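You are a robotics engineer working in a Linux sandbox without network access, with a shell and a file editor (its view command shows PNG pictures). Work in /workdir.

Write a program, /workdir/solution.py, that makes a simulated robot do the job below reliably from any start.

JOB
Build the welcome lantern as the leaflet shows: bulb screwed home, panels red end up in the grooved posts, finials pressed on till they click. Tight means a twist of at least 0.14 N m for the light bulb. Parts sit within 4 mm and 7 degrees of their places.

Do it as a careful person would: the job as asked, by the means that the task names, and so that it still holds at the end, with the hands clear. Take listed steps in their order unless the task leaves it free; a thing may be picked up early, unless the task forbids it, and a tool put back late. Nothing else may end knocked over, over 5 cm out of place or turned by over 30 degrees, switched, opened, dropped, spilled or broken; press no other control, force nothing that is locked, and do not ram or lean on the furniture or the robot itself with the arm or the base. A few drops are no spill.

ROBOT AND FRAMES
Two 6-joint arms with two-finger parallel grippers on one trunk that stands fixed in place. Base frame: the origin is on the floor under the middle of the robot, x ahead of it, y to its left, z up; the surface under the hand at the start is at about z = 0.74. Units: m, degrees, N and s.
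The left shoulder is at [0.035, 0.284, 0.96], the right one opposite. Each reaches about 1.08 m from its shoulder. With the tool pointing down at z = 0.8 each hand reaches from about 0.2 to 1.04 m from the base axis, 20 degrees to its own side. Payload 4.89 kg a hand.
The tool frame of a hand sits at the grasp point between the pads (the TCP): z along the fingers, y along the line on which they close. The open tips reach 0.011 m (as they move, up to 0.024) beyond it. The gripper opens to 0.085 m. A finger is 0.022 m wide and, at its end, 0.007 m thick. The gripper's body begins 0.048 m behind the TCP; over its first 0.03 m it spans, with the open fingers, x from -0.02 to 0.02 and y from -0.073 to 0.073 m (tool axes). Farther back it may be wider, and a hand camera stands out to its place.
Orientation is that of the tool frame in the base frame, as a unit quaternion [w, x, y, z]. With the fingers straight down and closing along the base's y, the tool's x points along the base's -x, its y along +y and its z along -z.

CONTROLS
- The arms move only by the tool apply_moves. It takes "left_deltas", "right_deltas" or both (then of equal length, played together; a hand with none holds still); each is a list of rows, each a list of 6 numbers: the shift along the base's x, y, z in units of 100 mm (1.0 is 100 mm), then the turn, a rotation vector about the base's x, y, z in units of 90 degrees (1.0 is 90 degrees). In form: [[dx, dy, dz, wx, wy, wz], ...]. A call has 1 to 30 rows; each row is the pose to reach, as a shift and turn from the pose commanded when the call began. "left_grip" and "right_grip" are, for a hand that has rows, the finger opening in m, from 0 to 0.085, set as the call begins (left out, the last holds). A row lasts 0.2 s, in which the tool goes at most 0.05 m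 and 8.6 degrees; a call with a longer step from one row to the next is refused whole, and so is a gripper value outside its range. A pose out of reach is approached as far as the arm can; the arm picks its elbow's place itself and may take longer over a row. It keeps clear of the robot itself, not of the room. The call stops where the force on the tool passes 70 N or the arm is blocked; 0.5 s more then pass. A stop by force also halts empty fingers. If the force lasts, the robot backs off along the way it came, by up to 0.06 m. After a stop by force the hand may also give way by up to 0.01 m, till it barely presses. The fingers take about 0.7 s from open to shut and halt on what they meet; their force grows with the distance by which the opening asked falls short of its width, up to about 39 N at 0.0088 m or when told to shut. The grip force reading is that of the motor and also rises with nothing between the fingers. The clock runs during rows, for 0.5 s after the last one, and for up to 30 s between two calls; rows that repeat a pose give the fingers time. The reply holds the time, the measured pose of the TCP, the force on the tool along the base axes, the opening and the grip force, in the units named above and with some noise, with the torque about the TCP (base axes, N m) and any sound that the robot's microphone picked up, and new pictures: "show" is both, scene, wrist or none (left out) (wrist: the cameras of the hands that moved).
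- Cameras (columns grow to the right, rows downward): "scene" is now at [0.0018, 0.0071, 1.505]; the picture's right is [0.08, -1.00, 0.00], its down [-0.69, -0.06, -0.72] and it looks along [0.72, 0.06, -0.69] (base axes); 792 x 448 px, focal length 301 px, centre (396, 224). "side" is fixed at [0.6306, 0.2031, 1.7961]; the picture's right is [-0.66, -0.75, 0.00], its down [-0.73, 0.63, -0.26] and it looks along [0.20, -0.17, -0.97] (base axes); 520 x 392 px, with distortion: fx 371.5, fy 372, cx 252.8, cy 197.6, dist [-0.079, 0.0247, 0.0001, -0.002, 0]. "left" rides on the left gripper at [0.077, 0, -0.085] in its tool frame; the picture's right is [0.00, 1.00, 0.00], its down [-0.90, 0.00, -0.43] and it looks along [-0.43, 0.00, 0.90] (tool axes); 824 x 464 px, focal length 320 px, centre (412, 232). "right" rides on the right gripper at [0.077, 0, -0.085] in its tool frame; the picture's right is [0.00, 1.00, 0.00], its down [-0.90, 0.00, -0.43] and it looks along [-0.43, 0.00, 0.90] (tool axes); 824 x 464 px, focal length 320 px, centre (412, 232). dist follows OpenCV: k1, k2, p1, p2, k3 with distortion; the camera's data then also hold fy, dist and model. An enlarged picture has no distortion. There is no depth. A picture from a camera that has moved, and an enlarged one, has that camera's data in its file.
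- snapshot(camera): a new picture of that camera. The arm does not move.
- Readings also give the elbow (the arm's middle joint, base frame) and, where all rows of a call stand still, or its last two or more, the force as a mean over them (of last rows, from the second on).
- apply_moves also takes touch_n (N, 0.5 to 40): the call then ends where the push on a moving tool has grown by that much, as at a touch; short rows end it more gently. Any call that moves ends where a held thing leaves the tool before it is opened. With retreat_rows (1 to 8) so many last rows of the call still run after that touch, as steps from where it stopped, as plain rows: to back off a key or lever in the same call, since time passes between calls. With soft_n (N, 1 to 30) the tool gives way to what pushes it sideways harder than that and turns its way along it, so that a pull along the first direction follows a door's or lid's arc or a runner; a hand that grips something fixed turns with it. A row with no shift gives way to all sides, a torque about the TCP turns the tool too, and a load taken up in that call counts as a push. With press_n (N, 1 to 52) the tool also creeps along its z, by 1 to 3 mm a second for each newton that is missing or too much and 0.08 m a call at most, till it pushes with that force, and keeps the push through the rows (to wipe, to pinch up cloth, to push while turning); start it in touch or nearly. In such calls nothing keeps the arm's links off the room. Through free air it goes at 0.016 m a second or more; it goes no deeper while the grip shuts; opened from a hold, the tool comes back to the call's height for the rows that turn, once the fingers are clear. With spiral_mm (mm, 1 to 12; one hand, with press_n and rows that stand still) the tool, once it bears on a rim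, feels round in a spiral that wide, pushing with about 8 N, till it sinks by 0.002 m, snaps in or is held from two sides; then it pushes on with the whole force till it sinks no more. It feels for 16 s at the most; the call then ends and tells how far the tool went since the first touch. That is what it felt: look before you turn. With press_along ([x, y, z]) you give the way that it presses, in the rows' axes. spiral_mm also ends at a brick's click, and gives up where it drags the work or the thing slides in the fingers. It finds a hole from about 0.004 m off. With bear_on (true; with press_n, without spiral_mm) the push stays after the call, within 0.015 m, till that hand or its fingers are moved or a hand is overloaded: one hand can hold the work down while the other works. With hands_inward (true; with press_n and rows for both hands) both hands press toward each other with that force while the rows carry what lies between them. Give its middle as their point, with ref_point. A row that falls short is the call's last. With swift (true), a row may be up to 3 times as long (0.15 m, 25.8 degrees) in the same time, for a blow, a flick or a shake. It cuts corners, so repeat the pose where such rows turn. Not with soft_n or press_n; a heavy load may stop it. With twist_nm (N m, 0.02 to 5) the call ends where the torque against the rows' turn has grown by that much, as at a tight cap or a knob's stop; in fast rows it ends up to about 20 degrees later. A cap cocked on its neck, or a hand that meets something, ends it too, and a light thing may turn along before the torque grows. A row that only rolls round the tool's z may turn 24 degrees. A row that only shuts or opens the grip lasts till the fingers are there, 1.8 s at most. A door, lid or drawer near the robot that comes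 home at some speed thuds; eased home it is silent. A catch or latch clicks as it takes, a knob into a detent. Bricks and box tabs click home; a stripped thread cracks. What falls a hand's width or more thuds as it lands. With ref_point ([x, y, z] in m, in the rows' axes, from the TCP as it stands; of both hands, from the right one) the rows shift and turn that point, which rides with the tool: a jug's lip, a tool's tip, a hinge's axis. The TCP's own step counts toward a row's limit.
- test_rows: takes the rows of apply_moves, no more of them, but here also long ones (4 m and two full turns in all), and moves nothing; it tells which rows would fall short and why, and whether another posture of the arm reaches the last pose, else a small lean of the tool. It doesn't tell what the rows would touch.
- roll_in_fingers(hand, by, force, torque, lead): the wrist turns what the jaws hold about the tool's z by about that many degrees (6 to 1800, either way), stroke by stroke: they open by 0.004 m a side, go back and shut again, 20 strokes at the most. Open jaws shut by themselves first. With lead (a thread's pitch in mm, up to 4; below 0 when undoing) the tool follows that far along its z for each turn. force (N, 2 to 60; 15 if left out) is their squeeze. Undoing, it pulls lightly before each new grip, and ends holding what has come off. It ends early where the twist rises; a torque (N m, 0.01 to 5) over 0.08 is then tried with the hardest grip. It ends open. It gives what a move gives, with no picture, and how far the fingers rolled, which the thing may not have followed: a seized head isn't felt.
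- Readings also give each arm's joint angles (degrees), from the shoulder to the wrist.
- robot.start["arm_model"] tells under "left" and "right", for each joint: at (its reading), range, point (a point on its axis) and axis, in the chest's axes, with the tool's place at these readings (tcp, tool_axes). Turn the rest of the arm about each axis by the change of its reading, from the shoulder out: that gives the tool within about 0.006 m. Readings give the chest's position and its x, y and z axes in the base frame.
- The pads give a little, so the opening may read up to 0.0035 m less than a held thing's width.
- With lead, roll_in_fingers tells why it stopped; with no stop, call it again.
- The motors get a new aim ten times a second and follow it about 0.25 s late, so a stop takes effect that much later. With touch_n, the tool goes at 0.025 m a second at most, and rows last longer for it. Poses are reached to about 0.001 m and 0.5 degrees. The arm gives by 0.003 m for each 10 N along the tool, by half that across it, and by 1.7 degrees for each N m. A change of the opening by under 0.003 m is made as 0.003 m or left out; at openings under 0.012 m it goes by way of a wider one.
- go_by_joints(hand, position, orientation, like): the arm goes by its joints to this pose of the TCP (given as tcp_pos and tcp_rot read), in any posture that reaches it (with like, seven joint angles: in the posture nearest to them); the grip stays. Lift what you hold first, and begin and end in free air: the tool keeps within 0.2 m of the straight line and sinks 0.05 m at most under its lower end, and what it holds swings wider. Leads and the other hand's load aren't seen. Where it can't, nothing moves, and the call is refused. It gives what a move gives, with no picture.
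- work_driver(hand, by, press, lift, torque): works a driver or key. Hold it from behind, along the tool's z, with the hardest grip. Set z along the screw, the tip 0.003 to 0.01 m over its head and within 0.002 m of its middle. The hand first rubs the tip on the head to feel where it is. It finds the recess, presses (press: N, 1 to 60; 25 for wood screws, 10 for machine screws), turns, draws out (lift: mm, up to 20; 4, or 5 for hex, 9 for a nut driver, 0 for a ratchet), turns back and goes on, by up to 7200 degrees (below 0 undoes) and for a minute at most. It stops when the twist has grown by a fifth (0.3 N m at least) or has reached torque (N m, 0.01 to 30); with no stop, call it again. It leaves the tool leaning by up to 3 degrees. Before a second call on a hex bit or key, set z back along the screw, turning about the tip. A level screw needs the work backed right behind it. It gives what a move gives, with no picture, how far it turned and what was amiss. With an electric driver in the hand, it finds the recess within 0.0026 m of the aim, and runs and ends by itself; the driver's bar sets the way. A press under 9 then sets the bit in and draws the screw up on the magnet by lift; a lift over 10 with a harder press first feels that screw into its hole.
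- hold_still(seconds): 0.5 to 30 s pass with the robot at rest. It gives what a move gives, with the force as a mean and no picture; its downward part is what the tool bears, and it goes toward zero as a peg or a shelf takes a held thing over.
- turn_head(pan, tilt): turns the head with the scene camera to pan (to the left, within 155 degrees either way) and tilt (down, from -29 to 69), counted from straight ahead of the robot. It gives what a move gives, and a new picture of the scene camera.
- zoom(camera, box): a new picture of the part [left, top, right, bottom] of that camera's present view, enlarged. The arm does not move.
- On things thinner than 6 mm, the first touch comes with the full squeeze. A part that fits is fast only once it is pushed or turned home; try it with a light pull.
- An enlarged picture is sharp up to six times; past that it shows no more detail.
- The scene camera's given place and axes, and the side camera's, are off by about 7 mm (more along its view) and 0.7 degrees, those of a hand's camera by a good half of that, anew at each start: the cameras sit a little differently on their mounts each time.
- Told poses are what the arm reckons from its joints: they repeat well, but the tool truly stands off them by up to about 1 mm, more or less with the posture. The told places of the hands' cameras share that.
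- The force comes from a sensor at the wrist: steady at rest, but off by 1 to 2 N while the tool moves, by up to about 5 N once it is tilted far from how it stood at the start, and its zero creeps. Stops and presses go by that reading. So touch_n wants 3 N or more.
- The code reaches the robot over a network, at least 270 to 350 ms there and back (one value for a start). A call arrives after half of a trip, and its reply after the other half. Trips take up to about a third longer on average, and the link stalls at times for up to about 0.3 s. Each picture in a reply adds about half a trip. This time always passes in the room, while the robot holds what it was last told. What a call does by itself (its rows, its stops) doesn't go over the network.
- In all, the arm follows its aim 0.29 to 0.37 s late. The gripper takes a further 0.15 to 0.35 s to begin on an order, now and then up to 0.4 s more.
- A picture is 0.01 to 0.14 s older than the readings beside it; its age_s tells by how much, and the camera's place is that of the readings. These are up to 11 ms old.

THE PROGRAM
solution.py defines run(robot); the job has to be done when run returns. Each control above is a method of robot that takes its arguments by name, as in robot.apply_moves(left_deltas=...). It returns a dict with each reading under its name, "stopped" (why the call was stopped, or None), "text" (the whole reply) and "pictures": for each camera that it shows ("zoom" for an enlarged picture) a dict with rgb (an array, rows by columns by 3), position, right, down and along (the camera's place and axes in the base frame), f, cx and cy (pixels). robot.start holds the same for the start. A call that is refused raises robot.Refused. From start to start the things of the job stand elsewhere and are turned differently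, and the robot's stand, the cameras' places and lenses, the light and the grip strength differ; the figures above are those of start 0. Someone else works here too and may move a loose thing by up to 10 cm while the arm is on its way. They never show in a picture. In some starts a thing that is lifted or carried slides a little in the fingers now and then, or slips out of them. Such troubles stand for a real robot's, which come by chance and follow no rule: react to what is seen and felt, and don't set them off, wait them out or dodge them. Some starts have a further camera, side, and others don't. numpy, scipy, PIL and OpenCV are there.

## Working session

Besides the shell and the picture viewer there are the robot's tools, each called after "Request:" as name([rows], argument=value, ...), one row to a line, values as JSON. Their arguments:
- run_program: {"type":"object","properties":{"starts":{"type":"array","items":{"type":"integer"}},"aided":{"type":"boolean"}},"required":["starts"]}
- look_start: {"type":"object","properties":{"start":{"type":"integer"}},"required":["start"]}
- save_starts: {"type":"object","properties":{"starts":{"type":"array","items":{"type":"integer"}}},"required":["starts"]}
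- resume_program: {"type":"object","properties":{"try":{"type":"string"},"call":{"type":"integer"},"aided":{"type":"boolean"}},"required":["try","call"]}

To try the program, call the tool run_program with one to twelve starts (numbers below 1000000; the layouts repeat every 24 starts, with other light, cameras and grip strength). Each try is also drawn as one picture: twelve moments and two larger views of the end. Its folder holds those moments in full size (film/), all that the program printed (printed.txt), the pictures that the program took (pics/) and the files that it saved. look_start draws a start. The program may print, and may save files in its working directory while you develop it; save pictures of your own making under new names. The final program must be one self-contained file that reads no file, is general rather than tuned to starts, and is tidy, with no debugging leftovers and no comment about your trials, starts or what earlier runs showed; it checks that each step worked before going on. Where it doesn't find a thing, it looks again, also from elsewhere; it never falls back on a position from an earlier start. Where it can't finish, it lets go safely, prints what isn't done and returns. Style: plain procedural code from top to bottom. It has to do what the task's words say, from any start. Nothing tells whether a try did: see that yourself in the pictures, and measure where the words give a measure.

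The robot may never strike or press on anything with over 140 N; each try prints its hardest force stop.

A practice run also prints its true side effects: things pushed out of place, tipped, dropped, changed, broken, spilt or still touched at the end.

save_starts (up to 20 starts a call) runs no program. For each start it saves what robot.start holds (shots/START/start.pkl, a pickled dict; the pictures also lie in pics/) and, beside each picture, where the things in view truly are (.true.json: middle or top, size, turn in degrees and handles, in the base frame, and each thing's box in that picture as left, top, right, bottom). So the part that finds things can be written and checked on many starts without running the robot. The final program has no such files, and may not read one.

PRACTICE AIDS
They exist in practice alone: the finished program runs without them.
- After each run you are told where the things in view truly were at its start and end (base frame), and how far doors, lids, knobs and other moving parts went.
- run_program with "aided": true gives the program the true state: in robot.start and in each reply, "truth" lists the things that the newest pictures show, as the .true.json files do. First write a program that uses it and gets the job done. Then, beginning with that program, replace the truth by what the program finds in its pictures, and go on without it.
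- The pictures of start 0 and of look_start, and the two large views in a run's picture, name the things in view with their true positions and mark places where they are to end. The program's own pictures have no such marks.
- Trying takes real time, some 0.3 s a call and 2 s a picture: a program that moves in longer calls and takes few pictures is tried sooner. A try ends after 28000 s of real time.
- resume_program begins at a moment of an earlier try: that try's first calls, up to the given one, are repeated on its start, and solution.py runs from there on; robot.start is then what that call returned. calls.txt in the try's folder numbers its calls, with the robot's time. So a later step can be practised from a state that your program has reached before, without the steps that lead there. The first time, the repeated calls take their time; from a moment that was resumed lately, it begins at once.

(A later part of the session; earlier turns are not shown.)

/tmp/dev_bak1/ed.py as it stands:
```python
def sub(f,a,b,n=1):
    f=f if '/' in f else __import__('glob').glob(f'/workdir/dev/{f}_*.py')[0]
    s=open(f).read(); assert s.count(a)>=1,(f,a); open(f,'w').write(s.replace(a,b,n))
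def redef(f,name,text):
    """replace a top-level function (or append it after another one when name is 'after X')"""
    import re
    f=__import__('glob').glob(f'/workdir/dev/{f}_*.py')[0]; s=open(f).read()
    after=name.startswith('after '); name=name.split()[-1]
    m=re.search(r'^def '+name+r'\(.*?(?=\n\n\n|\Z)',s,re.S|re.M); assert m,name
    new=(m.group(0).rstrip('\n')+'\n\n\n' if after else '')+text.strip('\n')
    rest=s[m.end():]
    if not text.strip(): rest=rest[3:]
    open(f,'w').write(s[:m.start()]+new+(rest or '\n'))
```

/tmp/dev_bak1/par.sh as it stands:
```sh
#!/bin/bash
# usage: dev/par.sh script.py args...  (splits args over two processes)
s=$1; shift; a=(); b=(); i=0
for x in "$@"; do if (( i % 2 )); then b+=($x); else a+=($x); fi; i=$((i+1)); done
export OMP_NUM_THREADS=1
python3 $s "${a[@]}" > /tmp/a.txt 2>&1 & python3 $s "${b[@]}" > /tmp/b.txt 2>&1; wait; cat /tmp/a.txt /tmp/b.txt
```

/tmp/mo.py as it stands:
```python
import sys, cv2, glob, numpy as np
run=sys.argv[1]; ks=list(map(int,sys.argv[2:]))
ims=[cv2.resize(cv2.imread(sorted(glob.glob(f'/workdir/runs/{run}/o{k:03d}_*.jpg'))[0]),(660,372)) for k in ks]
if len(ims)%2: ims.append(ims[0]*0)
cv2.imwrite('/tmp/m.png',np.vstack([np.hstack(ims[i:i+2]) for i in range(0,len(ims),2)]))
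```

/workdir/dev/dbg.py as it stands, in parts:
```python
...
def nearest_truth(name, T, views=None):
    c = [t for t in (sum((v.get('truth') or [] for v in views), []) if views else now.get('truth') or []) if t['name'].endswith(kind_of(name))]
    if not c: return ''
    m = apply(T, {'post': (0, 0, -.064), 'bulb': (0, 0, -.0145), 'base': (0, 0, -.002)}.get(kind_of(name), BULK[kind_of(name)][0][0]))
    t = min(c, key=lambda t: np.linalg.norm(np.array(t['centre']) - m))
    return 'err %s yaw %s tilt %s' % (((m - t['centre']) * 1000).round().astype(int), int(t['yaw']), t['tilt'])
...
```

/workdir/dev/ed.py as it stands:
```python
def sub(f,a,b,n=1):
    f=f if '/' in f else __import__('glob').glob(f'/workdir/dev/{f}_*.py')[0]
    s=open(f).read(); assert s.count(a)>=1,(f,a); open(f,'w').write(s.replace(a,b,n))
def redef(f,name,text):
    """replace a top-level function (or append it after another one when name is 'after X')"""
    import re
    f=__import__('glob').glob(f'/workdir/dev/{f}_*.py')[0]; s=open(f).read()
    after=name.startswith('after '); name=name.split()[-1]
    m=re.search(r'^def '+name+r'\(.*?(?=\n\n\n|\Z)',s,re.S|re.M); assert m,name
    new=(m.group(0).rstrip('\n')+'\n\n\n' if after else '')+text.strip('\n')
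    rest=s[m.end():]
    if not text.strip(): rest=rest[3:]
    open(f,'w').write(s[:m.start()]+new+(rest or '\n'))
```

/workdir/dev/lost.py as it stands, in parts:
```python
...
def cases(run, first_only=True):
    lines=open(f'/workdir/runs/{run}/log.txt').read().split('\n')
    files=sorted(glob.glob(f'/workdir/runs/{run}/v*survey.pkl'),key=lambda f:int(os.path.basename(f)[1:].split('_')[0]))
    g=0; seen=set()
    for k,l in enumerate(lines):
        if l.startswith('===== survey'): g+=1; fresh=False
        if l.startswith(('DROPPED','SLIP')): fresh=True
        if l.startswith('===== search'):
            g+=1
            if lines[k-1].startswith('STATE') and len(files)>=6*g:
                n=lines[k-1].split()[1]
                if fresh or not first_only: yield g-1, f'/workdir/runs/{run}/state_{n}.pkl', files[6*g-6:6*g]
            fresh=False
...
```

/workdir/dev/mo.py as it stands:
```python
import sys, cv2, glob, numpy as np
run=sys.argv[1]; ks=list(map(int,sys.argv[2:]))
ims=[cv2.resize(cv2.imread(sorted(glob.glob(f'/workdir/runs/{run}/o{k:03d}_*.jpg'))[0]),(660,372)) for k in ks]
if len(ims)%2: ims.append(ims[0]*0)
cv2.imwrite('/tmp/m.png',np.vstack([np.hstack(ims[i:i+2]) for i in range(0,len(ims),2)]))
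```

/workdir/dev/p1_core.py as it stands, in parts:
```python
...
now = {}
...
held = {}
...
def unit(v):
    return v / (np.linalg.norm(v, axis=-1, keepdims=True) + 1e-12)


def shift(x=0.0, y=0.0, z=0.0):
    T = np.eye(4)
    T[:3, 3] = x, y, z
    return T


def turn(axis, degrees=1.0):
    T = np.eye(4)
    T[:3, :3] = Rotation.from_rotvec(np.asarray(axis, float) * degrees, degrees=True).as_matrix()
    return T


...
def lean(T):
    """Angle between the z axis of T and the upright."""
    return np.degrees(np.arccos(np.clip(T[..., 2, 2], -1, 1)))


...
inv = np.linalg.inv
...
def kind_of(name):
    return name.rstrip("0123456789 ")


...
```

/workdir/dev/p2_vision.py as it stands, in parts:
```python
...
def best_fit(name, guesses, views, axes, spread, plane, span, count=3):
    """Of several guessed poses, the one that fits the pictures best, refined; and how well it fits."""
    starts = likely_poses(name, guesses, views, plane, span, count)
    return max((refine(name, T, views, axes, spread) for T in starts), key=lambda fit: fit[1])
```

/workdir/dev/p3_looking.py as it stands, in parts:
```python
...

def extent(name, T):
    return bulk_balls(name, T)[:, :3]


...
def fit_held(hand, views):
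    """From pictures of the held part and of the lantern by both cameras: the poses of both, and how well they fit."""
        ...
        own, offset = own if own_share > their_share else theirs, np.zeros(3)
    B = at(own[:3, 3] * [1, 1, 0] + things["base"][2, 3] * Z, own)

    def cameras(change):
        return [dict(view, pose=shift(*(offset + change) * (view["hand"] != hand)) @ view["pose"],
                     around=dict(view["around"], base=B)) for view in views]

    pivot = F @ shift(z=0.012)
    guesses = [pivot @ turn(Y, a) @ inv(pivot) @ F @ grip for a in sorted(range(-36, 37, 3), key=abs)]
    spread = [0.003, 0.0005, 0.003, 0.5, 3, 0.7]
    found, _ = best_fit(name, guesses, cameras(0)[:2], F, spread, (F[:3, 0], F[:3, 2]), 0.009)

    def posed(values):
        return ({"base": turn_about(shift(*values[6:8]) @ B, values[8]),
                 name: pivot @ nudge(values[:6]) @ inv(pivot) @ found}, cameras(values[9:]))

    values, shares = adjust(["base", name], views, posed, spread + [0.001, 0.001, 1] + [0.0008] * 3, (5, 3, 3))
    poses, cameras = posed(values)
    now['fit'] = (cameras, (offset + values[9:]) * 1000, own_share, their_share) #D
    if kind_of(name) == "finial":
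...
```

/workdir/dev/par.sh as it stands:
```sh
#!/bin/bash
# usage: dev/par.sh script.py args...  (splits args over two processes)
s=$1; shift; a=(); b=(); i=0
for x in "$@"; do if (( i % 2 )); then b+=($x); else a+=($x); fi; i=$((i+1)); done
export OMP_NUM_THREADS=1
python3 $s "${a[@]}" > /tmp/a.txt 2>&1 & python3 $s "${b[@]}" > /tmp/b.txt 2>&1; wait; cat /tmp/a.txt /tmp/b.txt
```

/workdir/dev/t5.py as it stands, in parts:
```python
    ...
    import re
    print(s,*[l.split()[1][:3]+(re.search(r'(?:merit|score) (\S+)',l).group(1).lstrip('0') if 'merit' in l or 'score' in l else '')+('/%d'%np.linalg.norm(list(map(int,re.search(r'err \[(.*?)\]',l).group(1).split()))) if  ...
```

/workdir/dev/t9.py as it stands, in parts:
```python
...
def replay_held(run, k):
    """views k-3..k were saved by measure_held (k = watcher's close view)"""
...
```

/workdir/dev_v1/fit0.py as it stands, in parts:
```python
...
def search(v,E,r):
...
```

View /tmp/m.png

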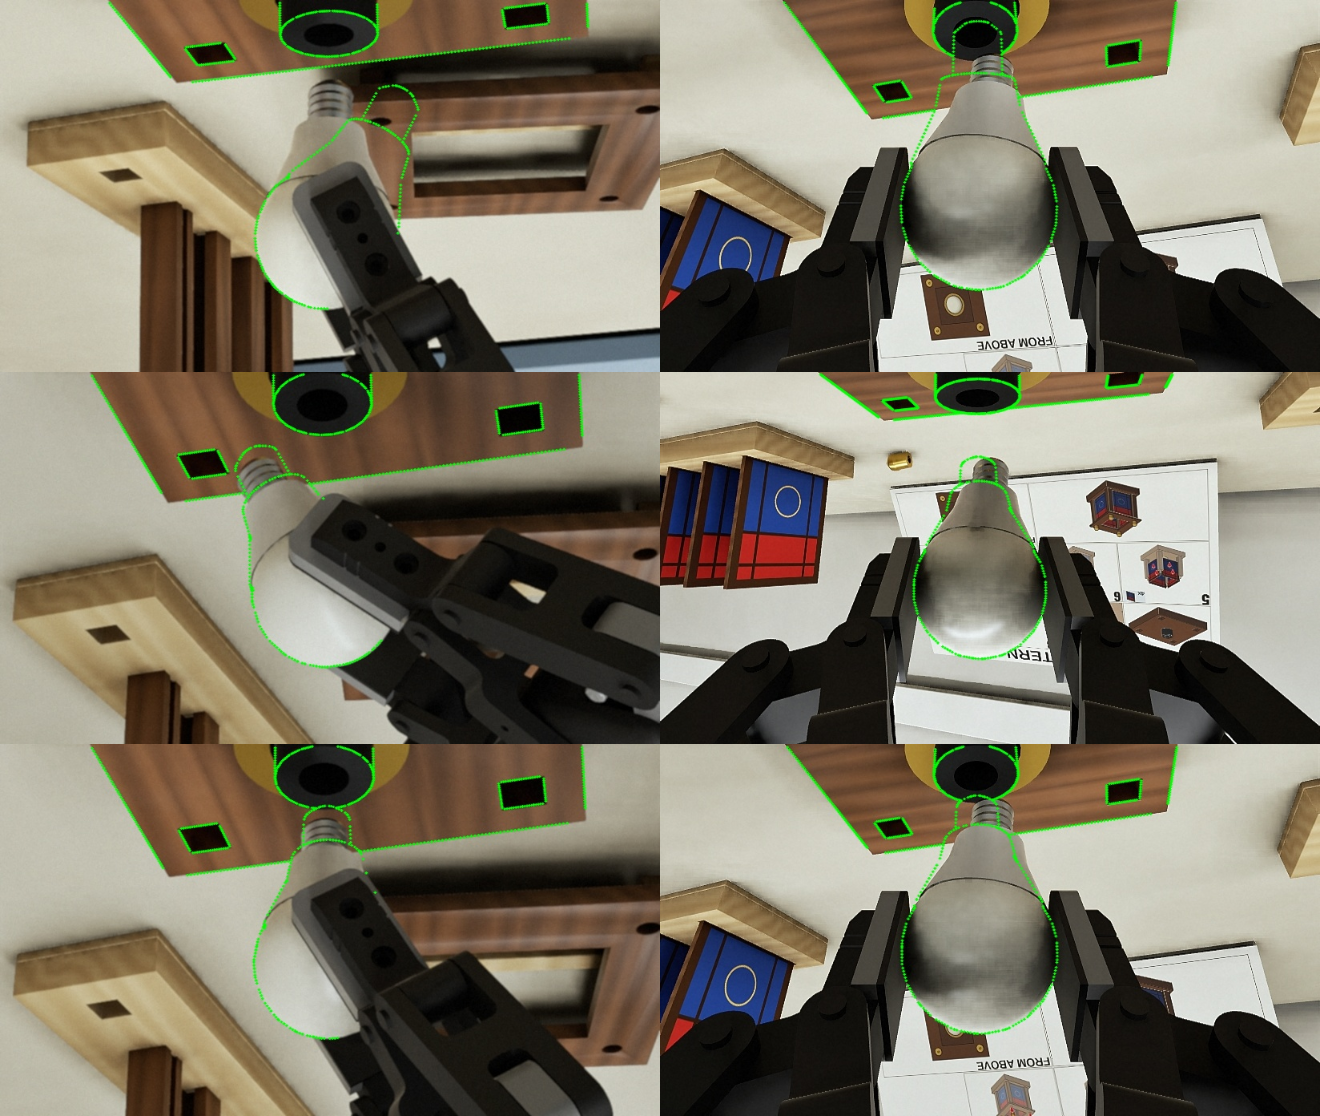

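```bash
cd /workdir; for s in 101 104 100; do echo "#### $s"; awk '/===== finial/{buf=""} {buf=buf"\n"$0} /TROUBLE finial.*does not go/{print buf}' runs/025_start$s/log.txt | grep -v "^$" | cut -c1-170 | head -42; done
```

```text
#### 101
===== finial 4 1426.6
158 t1430 examine finial 4 right (0.711 -0.298 0.748) yaw -170 lean 84>-170 share 0.86 err [0 0 1] yaw 64 tilt 84
159 t1436 examine finial 4 right (0.711 -0.299 0.748) yaw -171 lean 84>-171 share 0.86 err [ 0 -1  1] yaw 64 tilt 84
160 t1441 examine finial 4 right (0.711 -0.298 0.748) yaw -116 lean 84>-170 share 0.88 err [0 0 0] yaw 64 tilt 84
   grip finial 4 right (0.686 -0.302 0.768) yaw 10 lean 45>-170 [0.0006 0.2931]
   closed on finial 4 0.0184 32.0 [1.1 0.9 0. ] off [-0.0005 -0.     -0.0006]
    pin [0.1 0.6 0. ] 0.92
164 t1468 held finial 4 left (0.758 0.061 0.929) yaw 126 lean 2>-51 share 0.67 err [ 0 -1  0] yaw -53 tilt 11
    in-hand [ 0.1 -0.1  0.2] [0.  1.8 0.2] base [ 0.  -0.3] cam [-0.2 -0.5  1.2] share 0.79
   lowered finial 4 left 0.0099 [ 1.2  1.5 -0.7] side [ 0.  -0.2  9.9]
    pin [0.2 0.7 0. ] 0.92
168 t1482 held finial 4 left (0.758 0.061 0.929) yaw 126 lean 3>-57 share 0.68 err [0 0 0] yaw -53 tilt 11
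    in-hand [ 0.4 -0.1  0.5] [0.  2.9 0.1] base [0.2 0.1] cam [-0.1 -0.5  1.1] share 0.81
   lowered finial 4 left 0.0098 [ 1.4  0.7 -1.5] side [0.8 0.1 9.8]
    pin [0.3 0.7 0. ] 0.9
172 t1497 held finial 4 left (0.757 0.061 0.929) yaw 127 lean 2>-41 share 0.71 err [-1  0  0] yaw -52 tilt 12
    in-hand [ 0.4 -0.1  0.2] [0.1 1.3 0.2] base [-0.3  0.2] cam [-0.5 -0.1  1.3] share 0.77
   lowered finial 4 left 0.01 [ 1.7  1.  -0.9] side [ 0.   0.2 10. ]
    pin [0.2 0.6 0. ] 0.91
176 t1511 held finial 4 left (0.759 0.062 0.929) yaw 127 lean 3>-56 share 0.65 err [0 0 0] yaw -52 tilt 12
    in-hand [0.4 0.3 0.2] [0.1 2.4 0.1] base [ 0.  -0.3] cam [-0.5 -0.4  1.4] share 0.77
   lowered finial 4 left 0.01 [ 0.9  1.3 -1.1] side [-0.4 -0.1 10. ]
    pin [0.3 0.7 0. ] 0.92
180 t1526 held finial 4 left (0.759 0.059 0.929) yaw 127 lean 11>114 share 0.70 err [0 0 0] yaw -52 tilt 14
    in-hand [-2.5 -0.3 -1.3] [  0.3 -10.6   0.4] base [0.1 0.2] cam [-0.4 -0.2  1.3] share 0.77
    pin [0.3 0.7 0. ] 0.91
184 t1542 held finial 4 left (0.758 0.061 0.930) yaw 126 lean 2>105 share 0.68 err [0 0 0] yaw -52 tilt 11
    in-hand [ 0.3 -0.4 -0.3] [ 0.2 -1.5  0.4] base [ 0.2 -0.3] cam [-0.1 -0.3  1.4] share 0.79
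   lowered finial 4 left 0.0098 [ 1.6  1.6 -1.8] side [ 0.2 -0.   9.8]
    pin [0.2 0.6 0. ] 0.91
188 t1557 held finial 4 left (0.757 0.060 0.929) yaw 126 lean 1>102 share 0.69 err [-1  0  0] yaw -52 tilt 11
    in-hand [ 0.2  0.1 -0.4] [ 0.  -0.7  0.1] base [-0.1 -0. ] cam [-0.1 -0.3  1.4] share 0.80
   lowered finial 4 left 0.0101 [ 1.9  1.4 -1.7] side [-0.5  0.1 10.1]
    pin [0.2 0.6 0. ] 0.91
192 t1571 held finial 4 left (0.758 0.060 0.929) yaw 127 lean 1>-64 share 0.67 err [0 0 0] yaw -51 tilt 11
    in-hand [-0.1  0.3  0.2] [-0.   0.7 -0.1] base [0.1 0.1] cam [ 0.  -0.2  1.3] share 0.80
   lowered finial 4 left 0.0099 [ 2.   1.8 -1.3] side [-0.   0.3  9.9]
TROUBLE finial 4 the finial does not go into its place
#### 104
===== finial 3 1374.0
140 t1379 examine finial 3 left (0.762 0.397 0.748) yaw -179 lean 84>-179 share 0.84 err [1 0 1] yaw -68 tilt 81
141 t1384 examine finial 3 left (0.762 0.397 0.748) yaw 170 lean 81>-178 share 0.91 err [1 0 0] yaw -68 tilt 81
142 t1388 examine finial 3 left (0.762 0.397 0.748) yaw 170 lean 81>-178 share 0.87 err [1 0 0] yaw -68 tilt 81
   grip finial 3 left (0.737 0.397 0.768) yaw 2 lean 45>-178 [1.00e-04 1.14e-01]
   closed on finial 3 0.0189 39.9 [-1.2  0.   0.2] off [-0.0008  0.0002  0.0002]
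    pin [-0.6 -0.7 -0. ] 0.88
146 t1413 held finial 3 right (0.669 0.065 0.929) yaw -159 lean 12>20 share 0.69 err [1 0 0] yaw -2 tilt 9
    in-hand [ 2.3 -0.1  2.3] [-0.2 11.8 -0.2] base [ 0.1 -0.2] cam [ 0.6 -0.6 -0.7] share 0.79
    pin [-0.3  0.  -0. ] 0.76
150 t1429 held finial 3 right (0.675 0.068 0.928) yaw -159 lean 6>-161 share 0.77 err [ 1  0 -1] yaw -2 tilt 15
    in-hand [-1.8  0.  -0.4] [ 0.1 -5.5  0.1] base [0.2 0.6] cam [ 0.6 -0.5 -0.7] share 0.81
   lowered finial 3 left 0.0099 [-0.8  2.2  0.5] side [0.2 0.6 9.9]
    pin [-0.1 -0.1 -0. ] 0.82
154 t1443 held finial 3 right (0.673 0.067 0.929) yaw -159 lean 1>-112 share 0.74 err [1 0 0] yaw -2 tilt 11
    in-hand [-0.4 -0.4 -0.2] [-0.3 -0.5 -0.4] base [ 0.3 -0. ] cam [ 1.  -0.4 -0.7] share 0.79
   lowered finial 3 left 0.0094 [-0.8  2.7 -0.8] side [-0.6 -0.3  9.4]
    pin [-0.1 -0.1 -0. ] 0.8
158 t1457 held finial 3 right (0.673 0.068 0.929) yaw -159 lean 0>65 share 0.70 err [ 1  0 -1] yaw -2 tilt 10
    in-hand [0.5 0.4 0.6] [-0.1  0.4 -0. ] base [-0.3  0.1] cam [ 0.6 -0.4 -0.6] share 0.80
   lowered finial 3 left 0.0092 [-0.6  2.5  0.6] side [-0.6 -0.4  9.2]
    pin [-0.1 -0.1  0. ] 0.78
162 t1471 held finial 3 right (0.672 0.067 0.929) yaw -159 lean 6>24 share 0.72 err [ 0  0 -1] yaw -2 tilt 11
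    in-hand [1.3 0.  0.3] [0.2 6.1 0.2] base [0. 0.] cam [ 0.5 -0.5 -0.5] share 0.80
    pin [-0.5 -0.8  0. ] 0.9
166 t1486 held finial 3 right (0.673 0.068 0.929) yaw -159 lean 1>-152 share 0.68 err [ 0  0 -1] yaw -2 tilt 15
    in-hand [-0.3  0.2  0. ] [-0.1 -1.2 -0.1] base [-0.6 -0.8] cam [ 0.2 -0.6 -0.4] share 0.80
   lowered finial 3 left 0.0098 [-0.7  2.7  0. ] side [0.4 0.3 9.8]
    pin [-0.3 -0.6 -0. ] 0.89
170 t1500 held finial 3 right (0.672 0.067 0.929) yaw -159 lean 1>-84 share 0.65 err [1 0 0] yaw -2 tilt 14
    in-hand [-0.  -0.3 -0.1] [-0.3 -0.1 -0.4] base [0.5 0. ] cam [ 0.4 -0.9 -0.4] share 0.80
   lowered finial 3 left 0.0098 [-0.4  2.9  0.5] side [-0.1  0.3  9.8]
    pin [-0.3 -0.5 -0. ] 0.88
174 t1513 held finial 3 right (0.673 0.067 0.929) yaw -159 lean 6>-156 share 0.70 err [1 0 0] yaw -3 tilt 14
    in-hand [-1.   0.4 -1. ] [-0.1 -5.4 -0.1] base [-0.3  0.5] cam [ 0.2 -0.6 -0.3] share 0.80
    pin [ 0. -0.  0.] 0.78
178 t1528 held finial 3 right (0.672 0.067 0.929) yaw -158 lean 1>-27 share 0.73 err [ 1  0 -1] yaw -2 tilt 10
    in-hand [ 0.1 -0.1  0.4] [-0.3  0.2 -0.4] base [0.5 0.3] cam [ 0.6 -0.5 -0.7] share 0.79
   lowered finial 3 left 0.0095 [-1.   2.8  0. ] side [ 0.5 -0.5  9.5]
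    pin [0.1 0.  0. ] 0.78
182 t1542 held finial 3 right (0.673 0.067 0.929) yaw -159 lean 0>-23 share 0.72 err [ 1  0 -1] yaw -2 tilt 10
    in-hand [ 0.2  0.1 -0. ] [-0.2  0.5 -0.3] base [0.2 0.1] cam [ 0.8 -0.5 -0.8] share 0.78
#### 100
===== finial 4 2264.6
244 t2268 examine finial 4 right (0.691 -0.236 0.740) yaw 132 lean 0>0 share 0.42 err [1 0 0] yaw -91 tilt 0
245 t2273 examine finial 4 right (0.690 -0.236 0.739) yaw -122 lean 2>98 share 0.92 err [ 0  0 -1] yaw -91 tilt 0
246 t2279 examine finial 4 right (0.690 -0.237 0.740) yaw -127 lean 1>37 share 0.94 err [ 1 -1  0] yaw -91 tilt 0
   grip finial 4 right (0.691 -0.237 0.772) yaw -45 lean 0>135 [0.0015 0.    ]
   closed on finial 4 0.0184 43.9 [-0.1  0.2 -0.2] off [-0.0002 -0.0008 -0.0003]
    pin [-0.4  0.1 -0. ] 0.86
250 t2305 held finial 4 left (0.743 0.006 0.932) yaw -64 lean 30>17 share 0.67 err [-1  0  0] yaw -25 tilt 11
    in-hand [ 7.7  0.4 -3.3] [-0.9 30.8  0.7] base [-0.7 -1.1] cam [-0.5  0.3  0.3] share 0.75
    pin [-0.1  0.5 -0.1] 0.93
254 t2322 held finial 4 left (0.759 0.009 0.931) yaw -63 lean 34>-160 share 0.66 err [ 1  1 -1] yaw -32 tilt 33
    in-hand [-9.2  0.4  3.6] [ -0.1 -34.3  -0. ] base [-0.2  0.2] cam [ 0.8  0.5 -0. ] share 0.78
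   lowered finial 4 left 0.0093 [0.6 0.3 0.5] side [0.8 0.  9.3]
    pin [ 0.1  0.6 -0. ] 0.93
258 t2337 held finial 4 left (0.747 0.006 0.929) yaw -63 lean 13>16 share 0.58 err [ 0  1 -2] yaw -25 tilt 13
    in-hand [2.5 0.  0.3] [-0.4 12.3  0. ] base [0.9 0.1] cam [1.4 0.5 0.1] share 0.74
    pin [-0.   0.6  0. ] 0.93
262 t2354 held finial 4 left (0.752 0.007 0.930) yaw -62 lean 9>-157 share 0.61 err [0 0 0] yaw -26 tilt 16
    in-hand [-1.4 -0.  -1.2] [-0.3 -9.1 -0. ] base [-0.3  0.1] cam [-0.7 -0.  -0. ] share 0.76
   lowered finial 4 left 0.0102 [0.2 0.1 0. ] side [ 0.1  0.2 10.2]
    pin [-0.3  0.3 -0. ] 0.91
266 t2368 held finial 4 left (0.742 0.004 0.931) yaw -64 lean 32>19 share 0.63 err [-2 -1  0] yaw -24 tilt 13
    in-hand [ 9.3 -0.2 -2.7] [-0.4 32.3  0.3] base [-0.6 -0.5] cam [-0.7 -0.3 -0.1] share 0.75
    pin [-0.   0.8 -0.1] 0.93
270 t2385 held finial 4 left (0.757 0.009 0.930) yaw -62 lean 31>-159 share 0.63 err [1 1 0] yaw -32 tilt 35
    in-hand [-7.7  0.5  3.8] [ -0.2 -31.1   0. ] base [0.4 0.6] cam [ 0.8 -0.  -0.3] share 0.78
   lowered finial 4 left 0.0094 [0.  0.  0.1] side [-0.2 -0.2  9.4]
    pin [ 0.1  0.8 -0. ] 0.87
274 t2399 held finial 4 left (0.752 0.007 0.930) yaw -62 lean 5>-158 share 0.69 err [ 0  0 -1] yaw -24 tilt 14
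    in-hand [-0.9  0.1 -1.1] [-0.6 -5.3 -0.1] base [0.3 0.1] cam [ 0.7  0.  -0.3] share 0.75
    pin [-0.3  0.5  0. ] 0.93
278 t2416 held finial 4 left (0.745 0.005 0.931) yaw -63 lean 19>21 share 0.61 err [-1  0  0] yaw -24 tilt 15
    in-hand [ 5.5 -0.5 -1. ] [ 0.7 19.2 -0.2] base [-0.4 -0.4] cam [-0.6  0.9  0.5] share 0.75
   lowered finial 4 left 0.0113 [-1.5 -0.3  0.5] side [-0.  -0.4 11.3]
    pin [-0.   0.8  0.2] 0.94
282 t2429 held finial 4 left (0.750 0.007 0.929) yaw -62 lean 1>-69 share 0.62 err [-1  0  0] yaw -27 tilt 20
    in-hand [-0.5 -0.1 -0.7] [-0.2 -0.3  0.1] base [0.1 0.1] cam [-0.8  0.5  0.4] share 0.74
   lowered finial 4 left 0.0118 [-1.1 -0.6  0.2] side [ 0.4 -0.1 11.8]
    pin [-0.3  0.7  0.2] 0.93
286 t2442 held finial 4 left (0.748 0.007 0.929) yaw -62 lean 1>-1 share 0.60 err [-1  0  1] yaw -27 tilt 20
    in-hand [0.4 0.2 0.1] [-0.1  0.8  0. ] base [-0.4 -0. ] cam [-0.9  0.7  0.5] share 0.74
   lowered finial 4 left 0.0119 [-1.4 -0.8 -0.5] side [-0.5  0.5 11.9]
```

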